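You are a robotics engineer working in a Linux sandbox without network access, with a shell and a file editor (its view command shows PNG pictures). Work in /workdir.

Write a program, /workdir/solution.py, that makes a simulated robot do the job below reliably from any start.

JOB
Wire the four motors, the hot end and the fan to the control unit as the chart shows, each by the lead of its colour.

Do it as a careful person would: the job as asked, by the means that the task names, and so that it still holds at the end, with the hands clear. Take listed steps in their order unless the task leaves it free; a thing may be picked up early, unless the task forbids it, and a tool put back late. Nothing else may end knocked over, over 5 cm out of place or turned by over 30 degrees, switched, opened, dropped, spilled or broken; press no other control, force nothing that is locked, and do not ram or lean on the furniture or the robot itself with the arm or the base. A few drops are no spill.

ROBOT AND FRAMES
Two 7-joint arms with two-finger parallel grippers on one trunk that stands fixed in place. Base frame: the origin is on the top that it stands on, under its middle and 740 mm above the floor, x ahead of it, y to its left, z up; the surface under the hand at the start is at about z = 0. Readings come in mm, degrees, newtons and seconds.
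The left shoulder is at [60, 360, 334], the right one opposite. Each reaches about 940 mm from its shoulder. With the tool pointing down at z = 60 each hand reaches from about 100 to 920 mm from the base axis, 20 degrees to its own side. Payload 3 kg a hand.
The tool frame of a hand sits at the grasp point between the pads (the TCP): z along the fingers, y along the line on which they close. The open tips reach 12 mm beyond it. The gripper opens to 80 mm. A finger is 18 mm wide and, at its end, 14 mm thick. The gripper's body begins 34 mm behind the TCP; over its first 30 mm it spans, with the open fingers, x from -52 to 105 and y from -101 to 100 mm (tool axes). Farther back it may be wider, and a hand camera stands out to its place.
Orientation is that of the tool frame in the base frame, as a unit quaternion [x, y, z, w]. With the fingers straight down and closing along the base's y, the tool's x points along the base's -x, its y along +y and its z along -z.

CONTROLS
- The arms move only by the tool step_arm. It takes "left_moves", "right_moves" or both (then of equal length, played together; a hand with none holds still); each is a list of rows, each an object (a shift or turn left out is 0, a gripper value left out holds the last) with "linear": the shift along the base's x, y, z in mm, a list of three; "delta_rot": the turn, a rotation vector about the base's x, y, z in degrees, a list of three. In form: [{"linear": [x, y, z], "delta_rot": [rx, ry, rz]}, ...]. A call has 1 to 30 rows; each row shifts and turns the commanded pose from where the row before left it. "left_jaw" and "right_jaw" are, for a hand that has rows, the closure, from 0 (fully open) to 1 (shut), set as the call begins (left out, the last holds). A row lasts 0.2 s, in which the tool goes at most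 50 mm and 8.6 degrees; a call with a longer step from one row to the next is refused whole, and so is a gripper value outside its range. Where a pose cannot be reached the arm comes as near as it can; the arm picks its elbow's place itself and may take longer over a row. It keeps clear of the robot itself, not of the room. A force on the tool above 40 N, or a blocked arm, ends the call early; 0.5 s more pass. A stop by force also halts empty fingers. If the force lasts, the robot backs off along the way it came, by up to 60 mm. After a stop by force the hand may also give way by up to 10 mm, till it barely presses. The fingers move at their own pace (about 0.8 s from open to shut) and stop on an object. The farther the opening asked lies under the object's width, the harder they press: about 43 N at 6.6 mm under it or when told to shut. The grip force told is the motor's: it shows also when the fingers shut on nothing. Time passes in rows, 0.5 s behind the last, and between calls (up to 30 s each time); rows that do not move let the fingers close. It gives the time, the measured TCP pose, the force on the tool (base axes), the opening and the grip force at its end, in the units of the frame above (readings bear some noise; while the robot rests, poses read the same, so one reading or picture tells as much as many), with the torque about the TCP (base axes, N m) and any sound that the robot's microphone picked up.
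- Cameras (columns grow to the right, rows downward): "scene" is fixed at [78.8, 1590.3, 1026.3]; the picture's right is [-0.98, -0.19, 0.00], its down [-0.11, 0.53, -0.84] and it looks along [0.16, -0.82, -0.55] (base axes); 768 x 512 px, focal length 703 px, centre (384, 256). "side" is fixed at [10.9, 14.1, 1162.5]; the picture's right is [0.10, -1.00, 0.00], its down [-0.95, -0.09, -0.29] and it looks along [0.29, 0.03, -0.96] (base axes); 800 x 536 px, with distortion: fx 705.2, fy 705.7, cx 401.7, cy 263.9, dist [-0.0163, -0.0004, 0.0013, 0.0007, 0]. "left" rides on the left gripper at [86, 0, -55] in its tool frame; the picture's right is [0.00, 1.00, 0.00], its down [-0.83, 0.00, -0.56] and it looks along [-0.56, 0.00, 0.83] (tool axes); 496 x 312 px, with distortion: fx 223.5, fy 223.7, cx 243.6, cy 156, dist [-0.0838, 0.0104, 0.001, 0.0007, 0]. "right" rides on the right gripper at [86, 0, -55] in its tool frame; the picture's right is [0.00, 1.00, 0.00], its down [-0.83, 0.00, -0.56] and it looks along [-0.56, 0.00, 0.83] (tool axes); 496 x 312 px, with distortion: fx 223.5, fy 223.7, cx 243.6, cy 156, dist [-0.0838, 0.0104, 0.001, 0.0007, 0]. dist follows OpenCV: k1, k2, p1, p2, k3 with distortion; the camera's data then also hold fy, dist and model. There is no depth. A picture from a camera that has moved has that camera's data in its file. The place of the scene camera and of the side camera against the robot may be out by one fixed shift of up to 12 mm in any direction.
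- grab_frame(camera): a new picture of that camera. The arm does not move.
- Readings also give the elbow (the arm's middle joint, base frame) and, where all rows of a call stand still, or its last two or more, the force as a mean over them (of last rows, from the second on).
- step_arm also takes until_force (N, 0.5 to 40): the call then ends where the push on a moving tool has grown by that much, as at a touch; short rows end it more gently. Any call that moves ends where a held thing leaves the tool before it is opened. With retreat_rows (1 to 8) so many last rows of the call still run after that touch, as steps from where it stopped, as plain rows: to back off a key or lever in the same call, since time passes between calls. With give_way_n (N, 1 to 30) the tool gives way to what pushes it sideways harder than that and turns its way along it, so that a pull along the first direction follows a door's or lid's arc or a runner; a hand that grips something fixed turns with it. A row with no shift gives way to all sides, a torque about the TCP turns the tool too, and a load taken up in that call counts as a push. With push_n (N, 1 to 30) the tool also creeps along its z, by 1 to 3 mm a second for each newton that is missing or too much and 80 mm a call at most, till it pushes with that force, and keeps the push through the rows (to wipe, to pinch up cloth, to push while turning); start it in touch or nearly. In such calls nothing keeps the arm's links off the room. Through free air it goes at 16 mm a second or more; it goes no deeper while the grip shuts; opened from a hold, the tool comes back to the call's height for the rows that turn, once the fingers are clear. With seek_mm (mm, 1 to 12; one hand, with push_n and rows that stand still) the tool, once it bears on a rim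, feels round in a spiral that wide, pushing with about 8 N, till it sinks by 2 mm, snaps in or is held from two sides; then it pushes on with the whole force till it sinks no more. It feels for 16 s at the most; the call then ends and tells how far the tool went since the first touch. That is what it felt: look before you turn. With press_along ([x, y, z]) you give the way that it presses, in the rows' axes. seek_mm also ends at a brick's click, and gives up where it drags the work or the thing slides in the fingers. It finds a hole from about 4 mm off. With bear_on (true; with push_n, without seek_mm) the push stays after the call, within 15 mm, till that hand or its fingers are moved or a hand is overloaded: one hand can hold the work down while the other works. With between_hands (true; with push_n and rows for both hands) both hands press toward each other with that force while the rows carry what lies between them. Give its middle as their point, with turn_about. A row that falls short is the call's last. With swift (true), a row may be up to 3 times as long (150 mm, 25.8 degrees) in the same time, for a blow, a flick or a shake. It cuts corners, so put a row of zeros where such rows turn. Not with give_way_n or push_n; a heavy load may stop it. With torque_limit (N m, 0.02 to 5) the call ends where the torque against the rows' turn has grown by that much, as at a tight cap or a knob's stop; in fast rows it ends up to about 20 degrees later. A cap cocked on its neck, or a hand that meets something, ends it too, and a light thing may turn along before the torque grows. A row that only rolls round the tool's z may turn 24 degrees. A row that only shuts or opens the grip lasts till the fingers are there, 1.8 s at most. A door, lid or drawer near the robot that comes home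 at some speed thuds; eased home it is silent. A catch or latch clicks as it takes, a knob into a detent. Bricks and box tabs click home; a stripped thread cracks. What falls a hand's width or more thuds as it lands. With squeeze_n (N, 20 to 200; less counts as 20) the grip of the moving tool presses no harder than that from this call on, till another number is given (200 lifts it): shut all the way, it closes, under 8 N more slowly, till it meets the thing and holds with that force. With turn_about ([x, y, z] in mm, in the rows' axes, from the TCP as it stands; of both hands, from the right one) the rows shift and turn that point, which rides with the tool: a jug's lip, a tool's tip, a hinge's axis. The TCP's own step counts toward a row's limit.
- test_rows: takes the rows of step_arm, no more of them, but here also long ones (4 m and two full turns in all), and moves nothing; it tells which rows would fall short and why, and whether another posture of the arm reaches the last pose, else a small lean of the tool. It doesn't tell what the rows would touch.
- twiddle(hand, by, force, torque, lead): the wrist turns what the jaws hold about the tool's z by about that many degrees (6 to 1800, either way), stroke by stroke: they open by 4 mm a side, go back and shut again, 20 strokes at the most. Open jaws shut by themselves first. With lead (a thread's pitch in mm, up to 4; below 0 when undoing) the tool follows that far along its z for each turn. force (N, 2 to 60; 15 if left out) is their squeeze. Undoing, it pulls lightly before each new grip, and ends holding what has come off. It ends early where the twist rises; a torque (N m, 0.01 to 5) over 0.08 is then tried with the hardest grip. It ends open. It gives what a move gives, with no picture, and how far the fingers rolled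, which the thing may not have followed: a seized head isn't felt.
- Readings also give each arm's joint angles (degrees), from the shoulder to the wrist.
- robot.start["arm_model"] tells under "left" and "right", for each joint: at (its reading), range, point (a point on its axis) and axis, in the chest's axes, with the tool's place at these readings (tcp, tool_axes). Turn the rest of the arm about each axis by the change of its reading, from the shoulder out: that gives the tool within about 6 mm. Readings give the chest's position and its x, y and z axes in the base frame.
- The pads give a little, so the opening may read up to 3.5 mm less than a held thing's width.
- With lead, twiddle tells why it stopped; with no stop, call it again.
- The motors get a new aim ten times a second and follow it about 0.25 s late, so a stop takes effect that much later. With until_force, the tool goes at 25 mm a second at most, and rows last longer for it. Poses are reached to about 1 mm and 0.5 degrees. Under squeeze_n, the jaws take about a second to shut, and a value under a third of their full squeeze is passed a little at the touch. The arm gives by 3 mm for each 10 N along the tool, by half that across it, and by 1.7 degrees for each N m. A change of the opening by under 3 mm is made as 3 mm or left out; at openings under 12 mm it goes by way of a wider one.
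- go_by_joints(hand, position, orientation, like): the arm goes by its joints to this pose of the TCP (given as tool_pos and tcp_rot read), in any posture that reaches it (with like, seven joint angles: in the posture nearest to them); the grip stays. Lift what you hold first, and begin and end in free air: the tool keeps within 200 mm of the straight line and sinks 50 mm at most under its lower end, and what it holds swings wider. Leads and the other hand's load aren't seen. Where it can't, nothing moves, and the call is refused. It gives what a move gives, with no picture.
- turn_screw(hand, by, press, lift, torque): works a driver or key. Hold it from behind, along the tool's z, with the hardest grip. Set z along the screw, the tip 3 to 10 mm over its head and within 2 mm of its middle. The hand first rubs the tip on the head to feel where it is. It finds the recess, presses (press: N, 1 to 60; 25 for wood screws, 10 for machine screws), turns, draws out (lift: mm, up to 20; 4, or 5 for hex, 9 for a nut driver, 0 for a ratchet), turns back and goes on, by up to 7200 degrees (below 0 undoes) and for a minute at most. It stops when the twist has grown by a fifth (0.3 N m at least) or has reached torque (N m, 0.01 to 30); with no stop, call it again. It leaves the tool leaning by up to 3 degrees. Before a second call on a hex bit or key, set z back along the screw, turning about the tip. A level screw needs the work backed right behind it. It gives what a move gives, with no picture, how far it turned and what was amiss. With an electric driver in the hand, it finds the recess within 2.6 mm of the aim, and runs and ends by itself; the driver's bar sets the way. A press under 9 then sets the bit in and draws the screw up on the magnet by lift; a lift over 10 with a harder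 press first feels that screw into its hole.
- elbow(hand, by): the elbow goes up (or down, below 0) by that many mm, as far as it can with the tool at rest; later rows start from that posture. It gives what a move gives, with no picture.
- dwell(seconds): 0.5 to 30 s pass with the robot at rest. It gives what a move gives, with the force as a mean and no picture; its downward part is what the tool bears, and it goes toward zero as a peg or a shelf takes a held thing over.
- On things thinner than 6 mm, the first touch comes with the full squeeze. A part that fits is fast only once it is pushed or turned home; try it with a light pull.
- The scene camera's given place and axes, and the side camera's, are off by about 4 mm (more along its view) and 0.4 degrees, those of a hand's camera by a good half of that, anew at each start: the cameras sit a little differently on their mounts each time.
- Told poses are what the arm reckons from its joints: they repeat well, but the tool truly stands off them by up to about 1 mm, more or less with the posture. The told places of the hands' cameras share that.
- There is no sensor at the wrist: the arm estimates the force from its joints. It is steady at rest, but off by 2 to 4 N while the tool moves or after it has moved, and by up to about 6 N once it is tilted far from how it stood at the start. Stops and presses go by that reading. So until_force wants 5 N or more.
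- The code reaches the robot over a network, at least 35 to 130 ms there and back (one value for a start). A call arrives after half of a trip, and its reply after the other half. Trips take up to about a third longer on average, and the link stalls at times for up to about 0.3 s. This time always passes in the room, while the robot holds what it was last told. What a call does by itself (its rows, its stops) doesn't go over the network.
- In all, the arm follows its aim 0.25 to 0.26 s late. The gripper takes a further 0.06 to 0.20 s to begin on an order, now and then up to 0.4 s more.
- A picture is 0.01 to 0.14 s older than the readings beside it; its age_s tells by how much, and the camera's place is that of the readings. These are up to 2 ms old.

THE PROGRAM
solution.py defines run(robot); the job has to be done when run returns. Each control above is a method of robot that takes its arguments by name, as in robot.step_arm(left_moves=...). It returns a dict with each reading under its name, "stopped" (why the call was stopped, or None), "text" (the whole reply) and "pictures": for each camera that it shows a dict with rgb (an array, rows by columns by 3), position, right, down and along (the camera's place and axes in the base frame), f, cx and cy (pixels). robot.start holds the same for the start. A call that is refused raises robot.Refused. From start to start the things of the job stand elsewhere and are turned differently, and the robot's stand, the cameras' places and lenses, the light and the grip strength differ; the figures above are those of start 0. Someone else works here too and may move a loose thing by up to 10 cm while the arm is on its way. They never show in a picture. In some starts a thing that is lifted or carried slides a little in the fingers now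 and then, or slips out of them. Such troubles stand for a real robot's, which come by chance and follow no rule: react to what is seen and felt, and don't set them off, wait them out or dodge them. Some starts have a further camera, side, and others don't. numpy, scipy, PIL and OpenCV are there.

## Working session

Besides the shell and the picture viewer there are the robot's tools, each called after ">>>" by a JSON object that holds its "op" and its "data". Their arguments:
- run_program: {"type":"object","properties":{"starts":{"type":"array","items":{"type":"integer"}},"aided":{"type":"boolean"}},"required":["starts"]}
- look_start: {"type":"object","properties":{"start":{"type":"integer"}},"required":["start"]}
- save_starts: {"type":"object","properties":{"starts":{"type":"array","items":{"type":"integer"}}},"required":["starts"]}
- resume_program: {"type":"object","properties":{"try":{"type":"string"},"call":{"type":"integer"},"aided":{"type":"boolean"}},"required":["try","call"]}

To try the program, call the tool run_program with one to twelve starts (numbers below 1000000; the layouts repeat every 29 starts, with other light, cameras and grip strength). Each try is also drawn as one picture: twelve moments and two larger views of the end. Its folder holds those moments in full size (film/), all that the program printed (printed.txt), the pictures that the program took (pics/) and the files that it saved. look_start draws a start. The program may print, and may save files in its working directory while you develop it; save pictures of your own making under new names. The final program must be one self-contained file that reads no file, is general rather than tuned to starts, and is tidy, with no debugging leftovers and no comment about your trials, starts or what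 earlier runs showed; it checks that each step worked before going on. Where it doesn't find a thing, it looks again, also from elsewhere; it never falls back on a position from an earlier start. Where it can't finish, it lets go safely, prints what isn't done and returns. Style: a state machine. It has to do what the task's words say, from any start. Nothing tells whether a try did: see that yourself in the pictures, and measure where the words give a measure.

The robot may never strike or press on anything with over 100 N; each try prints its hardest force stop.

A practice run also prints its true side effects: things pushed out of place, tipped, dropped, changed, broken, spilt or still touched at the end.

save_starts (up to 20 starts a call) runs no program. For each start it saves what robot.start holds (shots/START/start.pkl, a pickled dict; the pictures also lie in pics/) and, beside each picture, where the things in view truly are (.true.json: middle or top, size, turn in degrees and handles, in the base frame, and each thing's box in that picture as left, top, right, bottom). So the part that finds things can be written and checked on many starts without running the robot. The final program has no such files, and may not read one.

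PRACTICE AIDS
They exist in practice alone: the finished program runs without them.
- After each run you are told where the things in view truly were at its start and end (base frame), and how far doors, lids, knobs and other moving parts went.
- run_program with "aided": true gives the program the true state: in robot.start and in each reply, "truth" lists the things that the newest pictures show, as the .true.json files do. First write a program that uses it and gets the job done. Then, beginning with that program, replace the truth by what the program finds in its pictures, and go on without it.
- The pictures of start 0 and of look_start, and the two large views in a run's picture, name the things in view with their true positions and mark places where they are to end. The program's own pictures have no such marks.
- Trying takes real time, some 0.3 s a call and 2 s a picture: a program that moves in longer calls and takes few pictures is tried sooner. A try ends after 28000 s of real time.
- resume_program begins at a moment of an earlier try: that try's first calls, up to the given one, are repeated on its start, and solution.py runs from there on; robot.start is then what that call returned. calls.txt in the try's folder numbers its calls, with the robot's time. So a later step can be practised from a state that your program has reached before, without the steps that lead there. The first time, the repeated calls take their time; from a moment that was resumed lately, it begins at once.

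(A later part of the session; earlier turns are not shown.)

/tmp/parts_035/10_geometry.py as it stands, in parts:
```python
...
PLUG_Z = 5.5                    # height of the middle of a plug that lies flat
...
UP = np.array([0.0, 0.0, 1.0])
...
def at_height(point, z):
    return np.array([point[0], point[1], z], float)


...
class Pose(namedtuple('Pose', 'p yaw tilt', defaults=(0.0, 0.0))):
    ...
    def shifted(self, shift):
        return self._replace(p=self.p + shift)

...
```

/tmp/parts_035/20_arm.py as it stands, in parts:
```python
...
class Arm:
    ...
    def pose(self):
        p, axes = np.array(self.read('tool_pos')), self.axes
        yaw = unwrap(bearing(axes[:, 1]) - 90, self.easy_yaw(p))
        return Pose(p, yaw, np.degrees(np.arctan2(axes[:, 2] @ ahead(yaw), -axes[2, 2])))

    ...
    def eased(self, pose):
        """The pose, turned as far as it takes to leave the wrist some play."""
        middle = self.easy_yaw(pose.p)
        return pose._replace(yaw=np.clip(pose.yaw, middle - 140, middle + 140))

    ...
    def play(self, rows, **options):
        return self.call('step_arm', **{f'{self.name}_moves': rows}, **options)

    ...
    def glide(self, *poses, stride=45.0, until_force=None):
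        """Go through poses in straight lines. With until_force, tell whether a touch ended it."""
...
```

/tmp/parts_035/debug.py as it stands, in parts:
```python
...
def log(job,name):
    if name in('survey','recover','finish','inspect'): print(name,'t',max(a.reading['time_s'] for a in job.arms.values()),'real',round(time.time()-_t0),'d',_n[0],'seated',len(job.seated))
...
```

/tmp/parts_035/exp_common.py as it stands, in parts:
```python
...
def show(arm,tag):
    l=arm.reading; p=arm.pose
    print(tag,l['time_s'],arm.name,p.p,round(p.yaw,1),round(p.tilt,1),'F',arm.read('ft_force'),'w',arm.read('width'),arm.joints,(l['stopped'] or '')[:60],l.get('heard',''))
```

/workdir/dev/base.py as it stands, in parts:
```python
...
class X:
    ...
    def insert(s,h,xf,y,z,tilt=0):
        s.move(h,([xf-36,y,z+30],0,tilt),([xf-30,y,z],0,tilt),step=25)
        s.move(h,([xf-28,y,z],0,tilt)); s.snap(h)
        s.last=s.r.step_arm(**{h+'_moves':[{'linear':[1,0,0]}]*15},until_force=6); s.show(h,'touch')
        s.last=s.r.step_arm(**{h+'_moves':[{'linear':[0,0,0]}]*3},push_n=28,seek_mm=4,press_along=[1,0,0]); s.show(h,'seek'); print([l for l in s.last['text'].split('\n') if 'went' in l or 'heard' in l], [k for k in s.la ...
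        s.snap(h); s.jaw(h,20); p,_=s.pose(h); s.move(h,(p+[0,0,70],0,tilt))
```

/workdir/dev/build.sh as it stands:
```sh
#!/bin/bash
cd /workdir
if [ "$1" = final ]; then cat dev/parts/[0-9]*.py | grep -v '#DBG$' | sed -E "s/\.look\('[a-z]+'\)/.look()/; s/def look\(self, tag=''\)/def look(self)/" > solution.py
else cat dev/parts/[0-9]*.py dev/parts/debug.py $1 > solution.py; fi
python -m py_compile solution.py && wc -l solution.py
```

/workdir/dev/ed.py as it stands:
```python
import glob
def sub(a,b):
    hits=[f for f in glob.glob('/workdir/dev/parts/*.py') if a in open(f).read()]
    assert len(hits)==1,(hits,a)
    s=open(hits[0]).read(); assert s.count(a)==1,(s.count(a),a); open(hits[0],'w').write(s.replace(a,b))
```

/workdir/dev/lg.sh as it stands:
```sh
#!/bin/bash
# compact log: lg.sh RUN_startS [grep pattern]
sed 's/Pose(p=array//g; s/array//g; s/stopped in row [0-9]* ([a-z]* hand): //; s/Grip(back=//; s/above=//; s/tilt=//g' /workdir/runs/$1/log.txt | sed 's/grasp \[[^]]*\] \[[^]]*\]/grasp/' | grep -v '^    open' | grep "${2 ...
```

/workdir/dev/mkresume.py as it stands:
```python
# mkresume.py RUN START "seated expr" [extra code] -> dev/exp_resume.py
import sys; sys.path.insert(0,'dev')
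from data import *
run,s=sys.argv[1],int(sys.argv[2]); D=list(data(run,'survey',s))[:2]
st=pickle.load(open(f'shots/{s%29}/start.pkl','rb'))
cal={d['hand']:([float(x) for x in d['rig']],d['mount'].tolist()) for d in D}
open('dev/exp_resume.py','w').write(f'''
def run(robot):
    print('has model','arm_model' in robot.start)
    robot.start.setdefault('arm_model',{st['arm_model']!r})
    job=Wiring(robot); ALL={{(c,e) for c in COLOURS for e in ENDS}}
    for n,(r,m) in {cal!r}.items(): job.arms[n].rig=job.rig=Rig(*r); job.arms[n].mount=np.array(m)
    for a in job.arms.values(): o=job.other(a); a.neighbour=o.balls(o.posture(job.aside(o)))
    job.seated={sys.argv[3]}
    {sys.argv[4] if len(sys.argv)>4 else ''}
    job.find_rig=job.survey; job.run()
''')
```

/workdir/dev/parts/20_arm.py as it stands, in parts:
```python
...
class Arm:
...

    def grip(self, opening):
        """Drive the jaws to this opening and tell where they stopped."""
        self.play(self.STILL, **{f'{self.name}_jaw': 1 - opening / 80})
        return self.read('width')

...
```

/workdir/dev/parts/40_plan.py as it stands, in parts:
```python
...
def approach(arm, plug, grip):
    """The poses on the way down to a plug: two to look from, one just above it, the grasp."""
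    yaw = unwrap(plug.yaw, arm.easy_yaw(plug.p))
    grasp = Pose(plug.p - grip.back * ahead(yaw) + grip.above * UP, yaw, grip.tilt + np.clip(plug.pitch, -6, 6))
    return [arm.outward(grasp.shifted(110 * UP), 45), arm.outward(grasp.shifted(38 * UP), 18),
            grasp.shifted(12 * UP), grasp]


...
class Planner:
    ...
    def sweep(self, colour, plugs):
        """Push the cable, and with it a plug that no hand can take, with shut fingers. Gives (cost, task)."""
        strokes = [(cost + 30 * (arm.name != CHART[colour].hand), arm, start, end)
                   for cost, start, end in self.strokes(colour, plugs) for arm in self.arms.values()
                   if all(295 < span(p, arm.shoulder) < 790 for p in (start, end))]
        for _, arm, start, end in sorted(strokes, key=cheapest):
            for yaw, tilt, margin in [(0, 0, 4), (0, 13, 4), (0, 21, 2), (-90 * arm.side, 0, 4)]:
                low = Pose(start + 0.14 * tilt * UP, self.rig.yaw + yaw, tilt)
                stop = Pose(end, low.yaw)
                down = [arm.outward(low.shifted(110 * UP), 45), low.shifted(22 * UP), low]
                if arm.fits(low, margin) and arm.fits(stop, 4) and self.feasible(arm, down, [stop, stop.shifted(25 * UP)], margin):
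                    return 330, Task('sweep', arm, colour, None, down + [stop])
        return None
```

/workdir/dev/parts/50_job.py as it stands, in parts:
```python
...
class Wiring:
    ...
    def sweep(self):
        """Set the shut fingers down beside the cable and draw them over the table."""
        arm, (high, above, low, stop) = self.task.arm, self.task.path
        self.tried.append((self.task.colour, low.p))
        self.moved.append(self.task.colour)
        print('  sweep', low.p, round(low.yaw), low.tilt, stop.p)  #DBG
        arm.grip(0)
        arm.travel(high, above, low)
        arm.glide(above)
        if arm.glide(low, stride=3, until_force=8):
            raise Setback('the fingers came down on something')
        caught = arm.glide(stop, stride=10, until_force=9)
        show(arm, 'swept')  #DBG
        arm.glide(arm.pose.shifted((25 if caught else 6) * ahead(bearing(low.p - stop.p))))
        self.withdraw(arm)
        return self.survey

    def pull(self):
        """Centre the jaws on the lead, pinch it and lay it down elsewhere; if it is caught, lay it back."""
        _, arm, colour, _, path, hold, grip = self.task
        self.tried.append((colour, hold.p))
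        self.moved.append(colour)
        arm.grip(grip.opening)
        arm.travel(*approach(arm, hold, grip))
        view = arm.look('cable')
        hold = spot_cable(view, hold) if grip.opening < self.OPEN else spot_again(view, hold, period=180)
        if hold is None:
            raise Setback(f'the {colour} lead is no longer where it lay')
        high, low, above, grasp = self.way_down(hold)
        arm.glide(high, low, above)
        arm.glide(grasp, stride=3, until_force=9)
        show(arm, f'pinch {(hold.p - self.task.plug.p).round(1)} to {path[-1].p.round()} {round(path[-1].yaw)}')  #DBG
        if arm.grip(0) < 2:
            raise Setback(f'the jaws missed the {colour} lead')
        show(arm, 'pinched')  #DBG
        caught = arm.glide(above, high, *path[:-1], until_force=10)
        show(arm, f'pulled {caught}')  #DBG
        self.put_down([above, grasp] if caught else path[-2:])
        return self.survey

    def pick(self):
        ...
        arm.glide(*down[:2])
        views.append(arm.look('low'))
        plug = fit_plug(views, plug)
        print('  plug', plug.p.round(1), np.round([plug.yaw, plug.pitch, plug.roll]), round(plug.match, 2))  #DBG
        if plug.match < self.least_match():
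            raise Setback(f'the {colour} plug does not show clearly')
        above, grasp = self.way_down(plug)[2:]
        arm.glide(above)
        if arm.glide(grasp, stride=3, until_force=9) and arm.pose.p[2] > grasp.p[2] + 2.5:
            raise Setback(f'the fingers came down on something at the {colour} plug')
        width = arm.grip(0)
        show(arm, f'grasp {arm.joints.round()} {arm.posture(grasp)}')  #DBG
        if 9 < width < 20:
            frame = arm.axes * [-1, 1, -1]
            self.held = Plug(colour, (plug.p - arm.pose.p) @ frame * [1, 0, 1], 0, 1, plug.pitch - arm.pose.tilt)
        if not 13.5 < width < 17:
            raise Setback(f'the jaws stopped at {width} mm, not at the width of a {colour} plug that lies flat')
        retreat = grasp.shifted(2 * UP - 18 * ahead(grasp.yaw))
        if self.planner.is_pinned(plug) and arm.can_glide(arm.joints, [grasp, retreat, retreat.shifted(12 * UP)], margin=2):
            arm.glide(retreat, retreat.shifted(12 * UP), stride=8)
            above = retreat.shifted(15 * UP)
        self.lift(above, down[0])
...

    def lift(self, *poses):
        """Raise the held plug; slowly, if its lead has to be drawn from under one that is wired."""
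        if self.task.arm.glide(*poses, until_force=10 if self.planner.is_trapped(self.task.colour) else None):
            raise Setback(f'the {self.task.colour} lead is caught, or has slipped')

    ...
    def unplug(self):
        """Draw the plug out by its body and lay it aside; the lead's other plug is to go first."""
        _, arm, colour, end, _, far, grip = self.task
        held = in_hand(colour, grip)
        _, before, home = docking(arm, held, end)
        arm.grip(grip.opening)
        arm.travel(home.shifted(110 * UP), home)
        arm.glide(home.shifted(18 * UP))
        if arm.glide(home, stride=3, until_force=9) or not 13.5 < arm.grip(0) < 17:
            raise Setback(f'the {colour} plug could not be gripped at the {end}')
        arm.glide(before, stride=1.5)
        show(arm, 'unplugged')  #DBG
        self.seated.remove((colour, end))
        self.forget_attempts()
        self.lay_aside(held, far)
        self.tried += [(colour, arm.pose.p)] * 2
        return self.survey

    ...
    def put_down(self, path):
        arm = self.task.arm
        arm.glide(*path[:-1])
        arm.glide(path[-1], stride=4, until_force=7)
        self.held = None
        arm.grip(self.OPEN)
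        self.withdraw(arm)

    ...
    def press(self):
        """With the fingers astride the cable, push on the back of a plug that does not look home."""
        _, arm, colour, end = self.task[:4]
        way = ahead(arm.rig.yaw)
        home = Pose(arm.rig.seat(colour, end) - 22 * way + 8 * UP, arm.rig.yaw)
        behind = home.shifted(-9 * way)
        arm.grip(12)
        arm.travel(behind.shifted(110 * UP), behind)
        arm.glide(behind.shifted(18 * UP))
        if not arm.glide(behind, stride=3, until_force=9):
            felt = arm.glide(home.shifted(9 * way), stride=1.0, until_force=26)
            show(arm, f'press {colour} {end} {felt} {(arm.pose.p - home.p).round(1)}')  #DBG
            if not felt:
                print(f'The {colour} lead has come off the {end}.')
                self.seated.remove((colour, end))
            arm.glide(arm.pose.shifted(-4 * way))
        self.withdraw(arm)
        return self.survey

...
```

```bash
cd /workdir && cat > /tmp/e.py <<'E'
import sys; sys.path.insert(0,'dev')
from ed import sub
sub('''    def grip(self, opening):
        """Drive the jaws to this opening and tell where they stopped."""
        self.play(self.STILL, **{f'{self.name}_jaw': 1 - opening / 80})
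''','''    def lower(self, pose):
        """Come down to pose gently, and tell whether the hand met something well above it."""
        return self.glide(pose, stride=4, until_force=9) and self.pose.p[2] > pose.p[2] + 2.5

    def grip(self, opening, **options):
        """Drive the jaws to this opening and tell where they stopped."""
        self.play(self.STILL, **{f'{self.name}_jaw': 1 - opening / 80}, **options)
''')
sub('''        arm.glide(above)
        if arm.glide(low, stride=3, until_force=8):
''','''        arm.glide(above)
        if arm.lower(low):
''')
sub('low.shifted(22 * UP), low]','low.shifted(28 * UP), low]')
sub('''        arm.glide(high, low, above)
        arm.glide(grasp, stride=3, until_force=9)
''','''        arm.glide(high, low, above)
        arm.lower(grasp)
''')
sub('grasp.shifted(12 * UP), grasp]','grasp.shifted(22 * UP), grasp]')
sub('''        if arm.glide(grasp, stride=3, until_force=9) and arm.pose.p[2] > grasp.p[2] + 2.5:
''','''        if arm.lower(grasp):
''')
sub('''        if 9 < width < 20:
''','''        if 16.2 < width < 20:
            plug, width = plug._replace(p=at_height(plug.p, PLUG_Z), pitch=0), self.square_up()
        if 9 < width < 20:
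''')
sub('''    def lift(self, *poses):''','''    def square_up(self):
        """The plug leans between the pads: press it flat on the table, with the grip eased."""
        arm = self.task.arm
        arm.grip(0, squeeze_n=20)
        arm.glide(arm.pose._replace(p=at_height(arm.pose.p, 8)), stride=1, until_force=18)
        show(arm, 'squared')  #DBG
        return arm.grip(0, squeeze_n=200)

    def lift(self, *poses):''')
sub("if arm.glide(home, stride=3, until_force=9) or not","if arm.lower(home) or not")
sub("if not arm.glide(behind, stride=3, until_force=9):","if not arm.lower(behind):")
sub("arm.glide(path[-1], stride=4, until_force=7)","arm.lower(path[-1])")
E
python /tmp/e.py && python dev/mkresume.py 024 23 "{(c,e) for c in ('red','purple','orange') for e in ENDS}|{('yellow','device')}" "R=job.arms['right']; R.grip(26); job.withdraw(R); job.tried=[('yellow',np.zeros(3))]*3" && dev/build.sh dev/exp_resume.py; grep -n "above" dev/parts/50_job.py
```

```text
1460 solution.py
35:        """Where a hand sees its half of the table from straight above."""
142:        arm, (high, above, low, stop) = self.task.arm, self.task.path
147:        arm.travel(high, above, low)
148:        arm.glide(above)
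168:        high, low, above, grasp = self.way_down(hold)
169:        arm.glide(high, low, above)
175:        caught = arm.glide(above, high, *path[:-1], until_force=10)
177:        self.put_down([above, grasp] if caught else path[-2:])
198:        above, grasp = self.way_down(plug)[2:]
199:        arm.glide(above)
214:            above = retreat.shifted(15 * UP)
215:        self.lift(above, down[0])
```

>>> {"op": "resume_program", "data": {"try": "024_start23", "call": 292, "aided": true}}

```text
start 23: the program ran to its end; ended at 985 s after 260 calls; force stops 0; side effects: none; picture: runs/040_start23/film.png
truly, at the start (base frame, mm): red lead middle [341.0, 72.0, 3.0]; red plug middle [401.0, -101.0, 6.0], turned -161.0 degrees; red plug middle [281.0, 245.0, 6.0], turned 19.0 degrees; green lead middle [243.0, 197.0, 3.0]; green plug middle [207.0, 16.0, 6.0], turned 163.0 degrees; green plug middle [313.0, 367.0, 6.0], turned -17.0 degrees; blue lead middle [452.0, 175.0, 3.0]; blue plug middle [428.0, -6.0, 6.0], turned 173.0 degrees; blue plug middle [475.0, 357.0, 6.0], turned -7.0 degrees; yellow lead middle [292.0, -188.0, 4.0]; yellow plug middle [248.0, -365.0, 6.0], turned 167.0 degrees; yellow plug middle [333.0, -10.0, 6.0], turned -12.0 degrees; orange lead middle [293.0, -224.0, 3.0]; orange plug middle [321.0, -405.0, 6.0], turned -171.0 degrees; orange plug middle [263.0, -44.0, 6.0], turned 9.0 degrees; purple lead middle [356.0, -290.0, 3.0]
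truly, at the end (base frame, mm): red lead middle [371.0, 25.0, 24.0]; red plug middle [453.0, 21.0, 36.0], turned -93.0 degrees; red plug middle [454.0, 90.0, 36.0], turned -91.0 degrees; green lead middle [384.0, 120.0, 30.0]; green plug middle [454.0, 250.0, 36.0], turned -90.0 degrees; green plug middle [454.0, -12.0, 36.0], turned -90.0 degrees; blue lead middle [375.0, 62.0, 19.0]; blue plug middle [454.0, -45.0, 36.0], turned -87.0 degrees; blue plug middle [454.0, 170.0, 36.0], turned -90.0 degrees; yellow lead middle [374.0, -186.0, 30.0]; yellow plug middle [454.0, -76.0, 36.0], turned -89.0 degrees; yellow plug middle [454.0, -290.0, 36.0], turned 88.0 degrees; orange lead middle [386.0, -239.0, 23.0]; orange plug middle [453.0, -109.0, 36.0], turned -87.0 degrees; orange plug middle [454.0, -370.0, 36.0], turned -90.0 degrees; purple lead middle [358.0, -174.0, 16.0]
has model True
Setback: the yellow plug does not show clearly
Setback: the yellow plug does not show clearly
finish t 980.7 real 569 d 64 seated 12
All six leads are wired.
```

```bash
cd /workdir && dev/lg.sh 040_start23 "plan\|Setb\|aside\|unplugged\|grasp\|squared\|seek\|wired\|Not done\|finish" 130
```

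```text
  plan right yellow device -1040 (([262., -82.]), 150.0) 8, 10.3, 0.0, opening=21)
    unplugged [ 423.4 -289.4   47.3] 0.0 0.3 F [0.8, -0.8, 0.3] w 15.1  pop
  aside ([295.6, 232. ,  15.8]), yaw=90.0, 0.34377467704865494)
  plan right yellow device 64 (([196., -66.]), -120.0) 2, 10.3, 0, opening=26)
    grasp [194.7 -60.8  20.1] 256.2 -1.1 F [1.0, -1.2, -0.2] w 15.1  
  plan right yellow unit -1000 (([251., -76.]), 140.0) 2, 10.3, 0, opening=26)
Setback: the yellow plug does not show clearly
  plan right yellow unit -890 (([253., -76.]), 140.0) 2, 10.3, 0, opening=26)
Setback: the yellow plug does not show clearly
  plan right yellow device -840 (([251., -78.]), 140.0) 8, 10.3, 0.0, opening=21)
    unplugged [ 423.6 -289.5   46.9] 0.1 -0.1 F [0.1, -0.6, -0.1] w 15.1  pop
  aside ([295.6, 232.1,  15.8]), yaw=90.0, -0.00022918563907661506)
  plan left blue device 227 (([235., 173.]), 110.0) 8, 11.5, 15, opening=26)
    grasp [241.1 162.8  18.1] -249.2 14.0 F [0.9, 0.7, 1.3] w 14.8  
  plan left blue unit -855 (([263., -48.]), -80.0) 2, 11.5, 0, opening=26)
    grasp [261.5 -44.8  17.4] -77.2 -0.6 F [2.7, 1.0, 1.8] w 14.8  
  plan right yellow device 69 (([210., -39.]), 150.0) 2, 10.3, 0, opening=26)
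    grasp [213.  -36.   20.8] 165.7 5.9 F [0.2, -0.9, -0.3] w 17.3  
    squared [212.5 -35.7  17.4] 165.7 6.2 F [-0.3, -0.5, -0.3] w 15.5 the force on the t 
    seek [-4.8 -0.3 -2. ] [0.2, 0.0, -0.4] [ 450.3 -290.1   40.7] 0.2 -0.5 F [-1.4, -0.2, 0.2] w 15.1 it sank and bears a 
    seek [-3.7 -0.5 -3.4] [0.1, -0.2, -0.2] [ 451.3 -290.2   41.4] 0.5 -0.5 F [-1.3, 0.0, 1.3] w 15.1 it sank and bears a 
    seek [ 1.3 -0.8  2.5] [7.6, -0.7, 2.3] [ 456.7 -290.6   43.2] 1.2 -8.9 F [-2.8, -2.7, -0.5] w 15.1 it sank and bears a snap
  plan right yellow unit -1000 (([ 247., -104.]), 110.0) 2, 10.3, 0, opening=26)
    grasp [ 251.5 -104.6   16.8] 105.5 -4.2 F [-0.7, -0.6, 0.9] w 15.1  
  plan left green device 68 (([205.,  17.]), -110.0) 2, 10.3, 0, opening=26)
    grasp [208.2  21.5  14.3] -106.6 -0.8 F [3.4, 0.8, 1.9] w 15.1  
  plan left green unit -1000 (([257., -34.]), -100.0) 2, 10.3, 0, opening=26)
    grasp [258.3 -30.9  16.2] -100.3 -1.2 F [1.7, 1.2, 2.4] w 15.1  
finish t 980.7 real 569 d 64 seated 12
All six leads are wired.
```

```bash
cd /workdir && cat > /tmp/e.py <<'E'
import sys; sys.path.insert(0,'dev')
from ed import sub
sub("plug, width = plug._replace(p=at_height(plug.p, PLUG_Z), pitch=0), self.square_up()","width = self.square_up()")
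E
python /tmp/e.py && dev/build.sh && cat > dev/sumr.sh <<'E'
#!/bin/bash
# one line a start: sumr.sh RUN
for d in /workdir/runs/$1_start*; do
  f=$d/log.txt
  echo "$(basename $d): $(grep '^finish' $f | cut -c8-60) | tasks $(grep -c '^  plan' $f) pull $(grep -c '^  plan.* pull' $f) sweep $(grep -c '^  plan.* sweep' $f) unplug $(grep -c unplugged $f) seek $(grep -c ' seek ' $f) press $(grep -c ' press ' $f) sq $(grep -c squared $f) fallback $(grep -c fallback $f) setbacks $(grep -c ^Setback $f) | $(tail -1 $f | cut -c1-60)"
done
E
chmod +x dev/sumr.sh
```

```text
1450 solution.py
```

>>> {"op": "run_program", "data": {"starts": [121,35,152,182,214,244,277,307,339,370], "aided": true}}

```text
start 121: the program ran to its end; ended at 650 s after 398 calls; force stops 0; side effects: none; picture: runs/041_start121/film.png
truly, at the start (base frame, mm): red lead middle [217.0, 79.0, 3.0]; red plug middle [189.0, -102.0, 6.0], turned 171.0 degrees; red plug middle [245.0, 260.0, 6.0], turned -9.0 degrees; green lead middle [420.0, 169.0, 3.0]; green plug middle [432.0, -14.0, 6.0], turned -176.0 degrees; green plug middle [407.0, 351.0, 6.0], turned 4.0 degrees; blue lead middle [347.0, 218.0, 3.0]; blue plug middle [336.0, 36.0, 6.0], turned 176.0 degrees; blue plug middle [359.0, 401.0, 6.0], turned -4.0 degrees; yellow lead middle [326.0, -388.0, 3.0]; yellow plug middle [376.0, -564.0, 6.0], turned -164.0 degrees; yellow plug middle [275.0, -212.0, 6.0], turned 16.0 degrees; orange lead middle [297.0, -204.0, 3.0]; orange plug middle [309.0, -388.0, 6.0], turned -171.0 degrees; orange plug middle [253.0, -26.0, 6.0], turned 9.0 degrees; purple lead middle [456.0, -268.0, 3.0]
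truly, at the end (base frame, mm): red lead middle [360.0, 49.0, 19.0]; red plug middle [454.0, 90.0, 36.0], turned -91.0 degrees; red plug middle [454.0, 20.0, 36.0], turned -90.0 degrees; green lead middle [387.0, 117.0, 18.0]; green plug middle [454.0, -12.0, 36.0], turned -90.0 degrees; green plug middle [454.0, 250.0, 36.0], turned -89.0 degrees; blue lead middle [374.0, 61.0, 18.0]; blue plug middle [454.0, 170.0, 36.0], turned -89.0 degrees; blue plug middle [454.0, -43.0, 36.0], turned -92.0 degrees; yellow lead middle [371.0, -183.0, 26.0]; yellow plug middle [454.0, -290.0, 37.0], turned -90.0 degrees; yellow plug middle [454.0, -76.0, 37.0], turned -89.0 degrees; orange lead middle [384.0, -241.0, 18.0]; orange plug middle [453.0, -109.0, 37.0], turned -86.0 degrees; orange plug middle [454.0, -370.0, 36.0], turned -91.0 degrees; purple lead middle [360.0, -186.0, 18.0]
Setback: the jaws stopped at 10.2 mm, not at the width of a green plug that lies flat
Setback: the jaws stopped at 17.1 mm, not at the width of a green plug that lies flat
finish t 645.5 real 811 d 102 seated 12
All six leads are wired.

start 35: the program ran to its end; ended at 691 s after 396 calls; force stops 0; side effects: none; picture: runs/041_start35/film.png
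truly, at the start (base frame, mm): red lead middle [204.0, 240.0, 3.0]; red plug middle [239.0, 61.0, 6.0], turned -169.0 degrees; red plug middle [168.0, 420.0, 6.0], turned 11.0 degrees; green lead middle [412.0, 332.0, 3.0]; green plug middle [387.0, 151.0, 6.0], turned 167.0 degrees; green plug middle [436.0, 514.0, 6.0], turned -3.0 degrees; blue lead middle [426.0, 162.0, 3.0]; blue plug middle [418.0, -21.0, 6.0], turned 177.0 degrees; blue plug middle [435.0, 345.0, 6.0], turned -3.0 degrees; yellow lead middle [298.0, -256.0, 3.0]; yellow plug middle [314.0, -438.0, 6.0], turned -175.0 degrees; yellow plug middle [278.0, -76.0, 6.0], turned 4.0 degrees; orange lead middle [293.0, -213.0, 4.0]; orange plug middle [264.0, -393.0, 6.0], turned 173.0 degrees; orange plug middle [315.0, -33.0, 6.0], turned -5.0 degrees; purple lead middle [327.0, -108.0, 6.0]
truly, at the end (base frame, mm): red lead middle [360.0, 149.0, 16.0]; red plug middle [454.0, 191.0, 36.0], turned -93.0 degrees; red plug middle [454.0, 120.0, 36.0], turned -89.0 degrees; green lead middle [386.0, 223.0, 23.0]; green plug middle [454.0, 89.0, 36.0], turned -93.0 degrees; green plug middle [454.0, 350.0, 36.0], turned -90.0 degrees; blue lead middle [372.0, 164.0, 21.0]; blue plug middle [454.0, 270.0, 37.0], turned -89.0 degrees; blue plug middle [454.0, 56.0, 37.0], turned -91.0 degrees; yellow lead middle [373.0, -84.0, 18.0]; yellow plug middle [454.0, 23.0, 36.0], turned -88.0 degrees; yellow plug middle [454.0, -190.0, 36.0], turned -91.0 degrees; orange lead middle [390.0, -138.0, 23.0]; orange plug middle [454.0, -9.0, 36.0], turned -88.0 degrees; orange plug middle [454.0, -270.0, 36.0], turned -90.0 degrees; purple lead middle [360.0, -84.0, 18.0]
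finish t 685.8 real 865 d 100 seated 12
All six leads are wired.

start 152: the program ran to its end; ended at 660 s after 379 calls; force stops 0; side effects: none; picture: runs/041_start152/film.png
truly, at the start (base frame, mm): red lead middle [184.0, 156.0, 3.0]; red plug middle [189.0, -27.0, 6.0], turned -178.0 degrees; red plug middle [179.0, 339.0, 6.0], turned 2.0 degrees; green lead middle [430.0, 354.0, 3.0]; green plug middle [412.0, 172.0, 8.0], turned 175.0 degrees; green plug middle [453.0, 536.0, 6.0], turned -8.0 degrees; blue lead middle [397.0, 246.0, 3.0]; blue plug middle [413.0, 64.0, 6.0], turned -175.0 degrees; blue plug middle [382.0, 428.0, 6.0], turned 5.0 degrees; yellow lead middle [146.0, -65.0, 3.0]; yellow plug middle [164.0, -248.0, 6.0], turned -174.0 degrees; yellow plug middle [128.0, 117.0, 6.0], turned 6.0 degrees; orange lead middle [215.0, -150.0, 3.0]; orange plug middle [193.0, -332.0, 6.0], turned 173.0 degrees; orange plug middle [237.0, 31.0, 6.0], turned -7.0 degrees; purple lead middle [403.0, -197.0, 3.0]
truly, at the end (base frame, mm): red lead middle [360.0, 149.0, 19.0]; red plug middle [454.0, 190.0, 36.0], turned -90.0 degrees; red plug middle [454.0, 120.0, 36.0], turned -90.0 degrees; green lead middle [388.0, 219.0, 21.0]; green plug middle [454.0, 87.0, 36.0], turned -88.0 degrees; green plug middle [454.0, 350.0, 36.0], turned -89.0 degrees; blue lead middle [373.0, 165.0, 17.0]; blue plug middle [453.0, 57.0, 37.0], turned -93.0 degrees; blue plug middle [454.0, 270.0, 36.0], turned -89.0 degrees; yellow lead middle [372.0, -83.0, 23.0]; yellow plug middle [454.0, 24.0, 36.0], turned -90.0 degrees; yellow plug middle [454.0, -190.0, 37.0], turned -91.0 degrees; orange lead middle [385.0, -138.0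, 24.0]; orange plug middle [454.0, -9.0, 36.0], turned -87.0 degrees; orange plug middle [454.0, -270.0, 36.0], turned -91.0 degrees; purple lead middle [361.0, -87.0, 17.0]
Setback: the purple plug has slipped in the fingers
finish t 655.2 real 797 d 99 seated 12
All six leads are wired.

start 182: the program ran to its end; ended at 549 s after 341 calls; force stops 0; side effects: none; picture: runs/041_start182/film.png
truly, at the start (base frame, mm): red lead middle [274.0, 400.0, 3.0]; red plug middle [227.0, 223.0, 6.0], turned 165.0 degrees; red plug middle [321.0, 577.0, 6.0], turned -15.0 degrees; green lead middle [223.0, 296.0, 6.0]; green plug middle [247.0, 115.0, 6.0], turned -173.0 degrees; green plug middle [203.0, 478.0, 6.0], turned 7.0 degrees; blue lead middle [339.0, 333.0, 3.0]; blue plug middle [344.0, 150.0, 6.0], turned -179.0 degrees; blue plug middle [335.0, 516.0, 6.0], turned 1.0 degrees; yellow lead middle [145.0, -44.0, 3.0]; yellow plug middle [193.0, -221.0, 6.0], turned -165.0 degrees; yellow plug middle [97.0, 132.0, 6.0], turned 15.0 degrees; orange lead middle [256.0, -107.0, 3.0]; orange plug middle [316.0, -280.0, 6.0], turned -161.0 degrees; orange plug middle [196.0, 66.0, 6.0], turned 19.0 degrees; purple lead middle [404.0, -110.0, 3.0]
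truly, at the end (base frame, mm): red lead middle [359.0, 199.0, 19.0]; red plug middle [453.0, 171.0, 37.0], turned -93.0 degrees; red plug middle [453.0, 240.0, 37.0], turned -91.0 degrees; green lead middle [385.0, 271.0, 28.0]; green plug middle [454.0, 400.0, 36.0], turned -89.0 degrees; green plug middle [454.0, 138.0, 36.0], turned -90.0 degrees; blue lead middle [372.0, 215.0, 18.0]; blue plug middle [454.0, 320.0, 37.0], turned -89.0 degrees; blue plug middle [454.0, 107.0, 36.0], turned -93.0 degrees; yellow lead middle [372.0, -34.0, 24.0]; yellow plug middle [454.0, 74.0, 37.0], turned -90.0 degrees; yellow plug middle [454.0, -140.0, 36.0], turned -91.0 degrees; orange lead middle [386.0, -88.0, 24.0]; orange plug middle [454.0, 41.0, 36.0], turned -87.0 degrees; orange plug middle [454.0, -220.0, 36.0], turned -91.0 degrees; purple lead middle [361.0, -36.0, 17.0]
finish t 545.1 real 648 d 91 seated 12
All six leads are wired.

start 214: the program ran to its end; ended at 579 s after 343 calls; force stops 0; side effects: none; picture: runs/041_start214/film.png
truly, at the start (base frame, mm): red lead middle [179.0, 149.0, 3.0]; red plug middle [115.0, -22.0, 6.0], turned 160.0 degrees; red plug middle [243.0, 320.0, 6.0], turned -20.0 degrees; green lead middle [300.0, 183.0, 3.0]; green plug middle [284.0, 1.0, 6.0], turned 175.0 degrees; green plug middle [317.0, 366.0, 6.0], turned -5.0 degrees; blue lead middle [406.0, 181.0, 3.0]; blue plug middle [427.0, -1.0, 6.0], turned -173.0 degrees; blue plug middle [385.0, 363.0, 6.0], turned 7.0 degrees; yellow lead middle [364.0, -152.0, 4.0]; yellow plug middle [381.0, -333.0, 6.0], turned -178.0 degrees; yellow plug middle [351.0, 30.0, 6.0], turned 0.0 degrees; orange lead middle [406.0, -311.0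, 3.0]; orange plug middle [397.0, -494.0, 6.0], turned 177.0 degrees; orange plug middle [415.0, -128.0, 6.0], turned -3.0 degrees; purple lead middle [360.0, -159.0, 3.0]
truly, at the end (base frame, mm): red lead middle [359.0, 99.0, 19.0]; red plug middle [454.0, 140.0, 35.0], turned -90.0 degrees; red plug middle [453.0, 70.0, 37.0], turned -90.0 degrees; green lead middle [387.0, 170.0, 21.0]; green plug middle [454.0, 300.0, 36.0], turned -90.0 degrees; green plug middle [454.0, 38.0, 36.0], turned -90.0 degrees; blue lead middle [374.0, 113.0, 17.0]; blue plug middle [454.0, 6.0, 36.0], turned -90.0 degrees; blue plug middle [454.0, 220.0, 36.0], turned -89.0 degrees; yellow lead middle [372.0, -134.0, 22.0]; yellow plug middle [454.0, -27.0, 36.0], turned -89.0 degrees; yellow plug middle [454.0, -240.0, 36.0], turned -91.0 degrees; orange lead middle [386.0, -188.0, 23.0]; orange plug middle [454.0, -320.0, 36.0], turned -91.0 degrees; orange plug middle [454.0, -59.0, 36.0], turned -88.0 degrees; purple lead middle [360.0, -134.0, 17.0]
finish t 574.5 real 720 d 91 seated 12
All six leads are wired.

start 244: the program ran to its end; ended at 690 s after 370 calls; force stops 0; side effects: none; picture: runs/041_start244/film.png
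truly, at the start (base frame, mm): red lead middle [163.0, 233.0, 3.0]; red plug middle [151.0, 51.0, 6.0], turned 176.0 degrees; red plug middle [176.0, 416.0, 6.0], turned -4.0 degrees; green lead middle [394.0, 256.0, 6.0]; green plug middle [399.0, 73.0, 6.0], turned -180.0 degrees; green plug middle [398.0, 439.0, 6.0], turned 0.0 degrees; blue lead middle [425.0, 368.0, 3.0]; blue plug middle [376.0, 192.0, 6.0], turned 164.0 degrees; blue plug middle [474.0, 545.0, 6.0], turned -16.0 degrees; yellow lead middle [153.0, -62.0, 3.0]; yellow plug middle [130.0, -244.0, 6.0], turned 175.0 degrees; yellow plug middle [168.0, 121.0, 8.0], turned -8.0 degrees; orange lead middle [204.0, -66.0, 3.0]; orange plug middle [170.0, -246.0, 6.0], turned 170.0 degrees; orange plug middle [237.0, 114.0, 6.0], turned -10.0 degrees; purple lead middle [391.0, -189.0, 3.0]
truly, at the end (base frame, mm): red lead middle [360.0, 199.0, 18.0]; red plug middle [454.0, 240.0, 36.0], turned -90.0 degrees; red plug middle [454.0, 170.0, 36.0], turned -90.0 degrees; green lead middle [387.0, 271.0, 19.0]; green plug middle [454.0, 400.0, 37.0], turned -88.0 degrees; green plug middle [454.0, 138.0, 36.0], turned -91.0 degrees; blue lead middle [374.0, 214.0, 16.0]; blue plug middle [454.0, 106.0, 36.0], turned -92.0 degrees; blue plug middle [454.0, 320.0, 36.0], turned -90.0 degrees; yellow lead middle [373.0, -36.0, 22.0]; yellow plug middle [454.0, 74.0, 36.0], turned -90.0 degrees; yellow plug middle [454.0, -140.0, 36.0], turned -90.0 degrees; orange lead middle [386.0, -88.0, 22.0]; orange plug middle [454.0, 41.0, 37.0], turned -88.0 degrees; orange plug middle [454.0, -220.0, 36.0], turned -91.0 degrees; purple lead middle [362.0, -40.0, 16.0]
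finish t 685.9 real 874 d 96 seated 12
All six leads are wired.

start 277: the program ran to its end; ended at 849 s after 457 calls; force stops 0; side effects: none; picture: runs/041_start277/film.png
truly, at the start (base frame, mm): red lead middle [359.0, 370.0, 3.0]; red plug middle [387.0, 189.0, 8.0], turned -171.0 degrees; red plug middle [326.0, 550.0, 6.0], turned 10.0 degrees; green lead middle [194.0, 186.0, 3.0]; green plug middle [179.0, 4.0, 6.0], turned 175.0 degrees; green plug middle [208.0, 369.0, 6.0], turned -5.0 degrees; blue lead middle [403.0, 210.0, 3.0]; blue plug middle [415.0, 27.0, 6.0], turned -177.0 degrees; blue plug middle [391.0, 393.0, 6.0], turned 4.0 degrees; yellow lead middle [155.0, -56.0, 3.0]; yellow plug middle [179.0, -238.0, 6.0], turned -173.0 degrees; yellow plug middle [131.0, 125.0, 6.0], turned 7.0 degrees; orange lead middle [417.0, -293.0, 3.0]; orange plug middle [377.0, -472.0, 6.0], turned 167.0 degrees; orange plug middle [457.0, -115.0, 6.0], turned -13.0 degrees; purple lead middle [228.0, -113.0, 3.0]
truly, at the end (base frame, mm): red lead middle [359.0, 148.0, 17.0]; red plug middle [453.0, 121.0, 36.0], turned -93.0 degrees; red plug middle [454.0, 190.0, 36.0], turned -90.0 degrees; green lead middle [384.0, 220.0, 26.0]; green plug middle [454.0, 349.0, 36.0], turned -88.0 degrees; green plug middle [453.0, 88.0, 37.0], turned -90.0 degrees; blue lead middle [372.0, 162.0, 22.0]; blue plug middle [454.0, 270.0, 37.0], turned -89.0 degrees; blue plug middle [454.0, 57.0, 36.0], turned -92.0 degrees; yellow lead middle [373.0, -83.0, 23.0]; yellow plug middle [454.0, 25.0, 36.0], turned -92.0 degrees; yellow plug middle [454.0, -190.0, 36.0], turned -91.0 degrees; orange lead middle [386.0, -138.0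, 26.0]; orange plug middle [454.0, -270.0, 36.0], turned -90.0 degrees; orange plug middle [454.0, -8.0, 37.0], turned -90.0 degrees; purple lead middle [361.0, -87.0, 17.0]
Setback: the green plug sits askew in the fingers
finish t 844.6 real 1045 d 114 seated 12
All six leads are wired.

start 307: the program ran to its end; ended at 638 s after 357 calls; force stops 0; side effects: none; picture: runs/041_start307/film.png
truly, at the start (base frame, mm): red lead middle [180.0, 71.0, 3.0]; red plug middle [194.0, -112.0, 6.0], turned -176.0 degrees; red plug middle [165.0, 253.0, 6.0], turned 4.0 degrees; green lead middle [392.0, 34.0, 4.0]; green plug middle [431.0, -143.0, 6.0], turned -174.0 degrees; green plug middle [305.0, 189.0, 6.0], turned 44.0 degrees; blue lead middle [381.0, 156.0, 3.0]; blue plug middle [359.0, -25.0, 6.0], turned 176.0 degrees; blue plug middle [392.0, 338.0, 6.0], turned 1.0 degrees; yellow lead middle [179.0, -209.0, 3.0]; yellow plug middle [225.0, -386.0, 6.0], turned -165.0 degrees; yellow plug middle [132.0, -32.0, 6.0], turned 15.0 degrees; orange lead middle [251.0, -230.0, 3.0]; orange plug middle [289.0, -409.0, 6.0], turned -168.0 degrees; orange plug middle [214.0, -51.0, 6.0], turned 12.0 degrees; purple lead middle [338.0, -259.0, 3.0]
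truly, at the end (base frame, mm): red lead middle [360.0, 48.0, 17.0]; red plug middle [453.0, 90.0, 36.0], turned -92.0 degrees; red plug middle [454.0, 20.0, 36.0], turned -89.0 degrees; green lead middle [387.0, 121.0, 20.0]; green plug middle [454.0, -11.0, 36.0], turned -93.0 degrees; green plug middle [454.0, 250.0, 36.0], turned -88.0 degrees; blue lead middle [372.0, 64.0, 21.0]; blue plug middle [454.0, -44.0, 36.0], turned -90.0 degrees; blue plug middle [454.0, 170.0, 36.0], turned -90.0 degrees; yellow lead middle [373.0, -181.0, 23.0]; yellow plug middle [454.0, -75.0, 36.0], turned -93.0 degrees; yellow plug middle [454.0, -290.0, 37.0], turned -91.0 degrees; orange lead middle [385.0, -236.0, 25.0]; orange plug middle [454.0, -108.0, 37.0], turned -90.0 degrees; orange plug middle [453.0, -369.0, 35.0], turned -92.0 degrees; purple lead middle [360.0, -183.0, 16.0]
Setback: the hand does not fit at the green plug
finish t 632.6 real 785 d 95 seated 12
All six leads are wired.

start 339: the program ran to its end; ended at 1116 s after 657 calls; force stops 2, the hardest at 51 N; side effects: rig purple lead is still touched; picture: runs/041_start339/film.png
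truly, at the start (base frame, mm): red lead middle [302.0, 361.0, 3.0]; red plug middle [234.0, 191.0, 6.0], turned 158.0 degrees; red plug middle [369.0, 531.0, 6.0], turned -22.0 degrees; green lead middle [371.0, 225.0, 3.0]; green plug middle [396.0, 46.0, 6.0], turned -177.0 degrees; green plug middle [302.0, 391.0, 6.0], turned 31.0 degrees; blue lead middle [351.0, 237.0, 4.0]; blue plug middle [316.0, 59.0, 6.0], turned 171.0 degrees; blue plug middle [365.0, 418.0, 6.0], turned 5.0 degrees; yellow lead middle [223.0, -228.0, 3.0]; yellow plug middle [239.0, -410.0, 6.0], turned -175.0 degrees; yellow plug middle [208.0, -46.0, 6.0], turned 5.0 degrees; orange lead middle [289.0, -220.0, 3.0]; orange plug middle [279.0, -403.0, 6.0], turned 177.0 degrees; orange plug middle [299.0, -37.0, 6.0], turned -3.0 degrees; purple lead middle [440.0, -210.0, 3.0]
truly, at the end (base frame, mm): red lead middle [348.0, 83.0, 10.0]; red plug middle [328.0, -82.0, 8.0], turned 112.0 degrees; red plug middle [381.0, 216.0, 13.0], turned 40.0 degrees; green lead middle [342.0, 125.0, 5.0]; green plug middle [254.0, -29.0, 6.0], turned 141.0 degrees; green plug middle [358.0, 297.0, 6.0], turned 14.0 degrees; blue lead middle [343.0, 133.0, 4.0]; blue plug middle [228.0, 5.0, 6.0], turned 120.0 degrees; blue plug middle [374.0, 304.0, 6.0], turned 7.0 degrees; yellow lead middle [223.0, -228.0, 3.0]; yellow plug middle [239.0, -410.0, 6.0], turned -175.0 degrees; yellow plug middle [208.0, -46.0, 6.0], turned 4.0 degrees; orange lead middle [384.0, -140.0, 33.0]; orange plug middle [454.0, -8.0, 36.0], turned -89.0 degrees; orange plug middle [454.0, -270.0, 36.0], turned -90.0 degrees; purple lead middle [448.0, -407.0, 318.0]
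Setback: the jaws stopped at 10.4 mm, not at the width of a purple plug that lies flat
Setback: the jaws stopped at 10.4 mm, not at the width of a purple plug that lies flat
Setback: the jaws stopped at 10.4 mm, not at the width of a purple plug that lies flat
Setback: the jaws stopped at 10.0 mm, not at the width of a purple plug that lies flat
Setback: the purple plug sits askew in the fingers
Setback: the jaws stopped at 17.4 mm, not at the width of a purple plug that lies flat
Setback: the jaws stopped at 10.4 mm, not at the width of a purple plug that lies flat
Setback: the jaws stopped at 10.4 mm, not at the width of a purple plug that lies flat
Setback: the jaws stopped at 10.4 mm, not at the width of a purple plug that lies flat
Setback: the jaws stopped at 10.4 mm, not at the width of a purple plug that lies flat
Setback: the jaws stopped at 10.4 mm, not at the width of a purple plug that lies flat
Setback: the jaws stopped at 10.4 mm, not at the width of a purple plug that lies flat
Setback: the jaws stopped at 18.1 mm, not at the width of a purple plug that lies flat
Setback: the purple plug does not show clearly
Setback: the purple plug does not show clearly
Setback: the purple plug sits askew in the fingers
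Setback: the purple lead is no longer where it lay
Setback: the red plug has slipped in the fingers
Setback: the jaws stopped at 10.4 mm, not at the width of a red plug that lies flat
Setback: the jaws stopped at 10.4 mm, not at the width of a red plug that lies flat
finish t 1109.3 real 1534 d 142 seated 2
Not done: red lead at the motor X, red lead at the control unit, green lead at the motor Y, green lead at the control unit, blue lead at the motor Z, blue lead at the control unit, yellow lead at the motor E, yellow lead at the control unit, purple lead at the fan, purple lead at the control unit

start 370: the program ran to its end; ended at 753 s after 427 calls; force stops 0; side effects: none; picture: runs/041_start370/film.png
truly, at the start (base frame, mm): red lead middle [253.0, 237.0, 3.0]; red plug middle [266.0, 55.0, 6.0], turned -176.0 degrees; red plug middle [240.0, 420.0, 6.0], turned 4.0 degrees; green lead middle [390.0, 340.0, 4.0]; green plug middle [436.0, 164.0, 6.0], turned -166.0 degrees; green plug middle [346.0, 518.0, 6.0], turned 14.0 degrees; blue lead middle [412.0, 258.0, 3.0]; blue plug middle [409.0, 76.0, 6.0], turned 178.0 degrees; blue plug middle [418.0, 441.0, 6.0], turned -4.0 degrees; yellow lead middle [192.0, -129.0, 3.0]; yellow plug middle [212.0, -311.0, 6.0], turned -174.0 degrees; yellow plug middle [172.0, 53.0, 6.0], turned 6.0 degrees; orange lead middle [385.0, -286.0, 3.0]; orange plug middle [375.0, -468.0, 6.0], turned 177.0 degrees; orange plug middle [395.0, -103.0, 6.0], turned -3.0 degrees; purple lead middle [419.0, -208.0, 3.0]
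truly, at the end (base frame, mm): red lead middle [360.0, 149.0, 18.0]; red plug middle [454.0, 190.0, 36.0], turned -90.0 degrees; red plug middle [454.0, 120.0, 36.0], turned -91.0 degrees; green lead middle [386.0, 221.0, 26.0]; green plug middle [454.0, 88.0, 37.0], turned -90.0 degrees; green plug middle [454.0, 350.0, 36.0], turned -89.0 degrees; blue lead middle [373.0, 165.0, 17.0]; blue plug middle [453.0, 57.0, 36.0], turned -93.0 degrees; blue plug middle [454.0, 270.0, 36.0], turned -89.0 degrees; yellow lead middle [372.0, -83.0, 23.0]; yellow plug middle [454.0, 24.0, 36.0], turned -90.0 degrees; yellow plug middle [454.0, -190.0, 36.0], turned -90.0 degrees; orange lead middle [392.0, -142.0, 26.0]; orange plug middle [454.0, -270.0, 36.0], turned 89.0 degrees; orange plug middle [454.0, -9.0, 36.0], turned 93.0 degrees; purple lead middle [359.0, -81.0, 17.0]
Setback: the purple plug sits askew in the fingers
Setback: the blue plug sits askew in the fingers
Setback: the jaws stopped at 18.2 mm, not at the width of a orange plug that lies flat
finish t 748.6 real 916 d 110 seated 12
All six leads are wired.
```

```bash
cd /workdir; dev/sumr.sh 041
```

```text
041_start121: t 645.5 real 811 d 102 seated 12 | tasks 16 pull 2 sweep 0 unplug 0 seek 1 press 0 sq 1 fallback 0 setbacks 2 | All six leads are wired.
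041_start152: t 655.2 real 797 d 99 seated 12 | tasks 15 pull 2 sweep 0 unplug 0 seek 1 press 0 sq 0 fallback 0 setbacks 1 | All six leads are wired.
041_start182: t 545.1 real 648 d 91 seated 12 | tasks 13 pull 1 sweep 0 unplug 0 seek 1 press 0 sq 0 fallback 0 setbacks 0 | All six leads are wired.
041_start214: t 574.5 real 720 d 91 seated 12 | tasks 13 pull 1 sweep 0 unplug 0 seek 3 press 0 sq 0 fallback 0 setbacks 0 | All six leads are wired.
041_start244: t 685.9 real 874 d 96 seated 12 | tasks 15 pull 2 sweep 1 unplug 0 seek 2 press 0 sq 0 fallback 0 setbacks 0 | All six leads are wired.
041_start277: t 844.6 real 1045 d 114 seated 12 | tasks 19 pull 5 sweep 1 unplug 0 seek 1 press 1 sq 0 fallback 0 setbacks 1 | All six leads are wired.
041_start307: t 632.6 real 785 d 95 seated 12 | tasks 14 pull 1 sweep 0 unplug 0 seek 3 press 0 sq 0 fallback 0 setbacks 1 | All six leads are wired.
041_start339: t 1109.3 real 1534 d 142 seated 2 | tasks 33 pull 3 sweep 3 unplug 3 seek 3 press 0 sq 6 fallback 0 setbacks 20 | Not done: red lead at the motor X, red lead at the control u
041_start35: t 685.8 real 865 d 100 seated 12 | tasks 15 pull 2 sweep 1 unplug 0 seek 2 press 2 sq 0 fallback 0 setbacks 0 | All six leads are wired.
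041_start370: t 748.6 real 916 d 110 seated 12 | tasks 17 pull 2 sweep 0 unplug 0 seek 1 press 0 sq 1 fallback 0 setbacks 3 | All six leads are wired.
```

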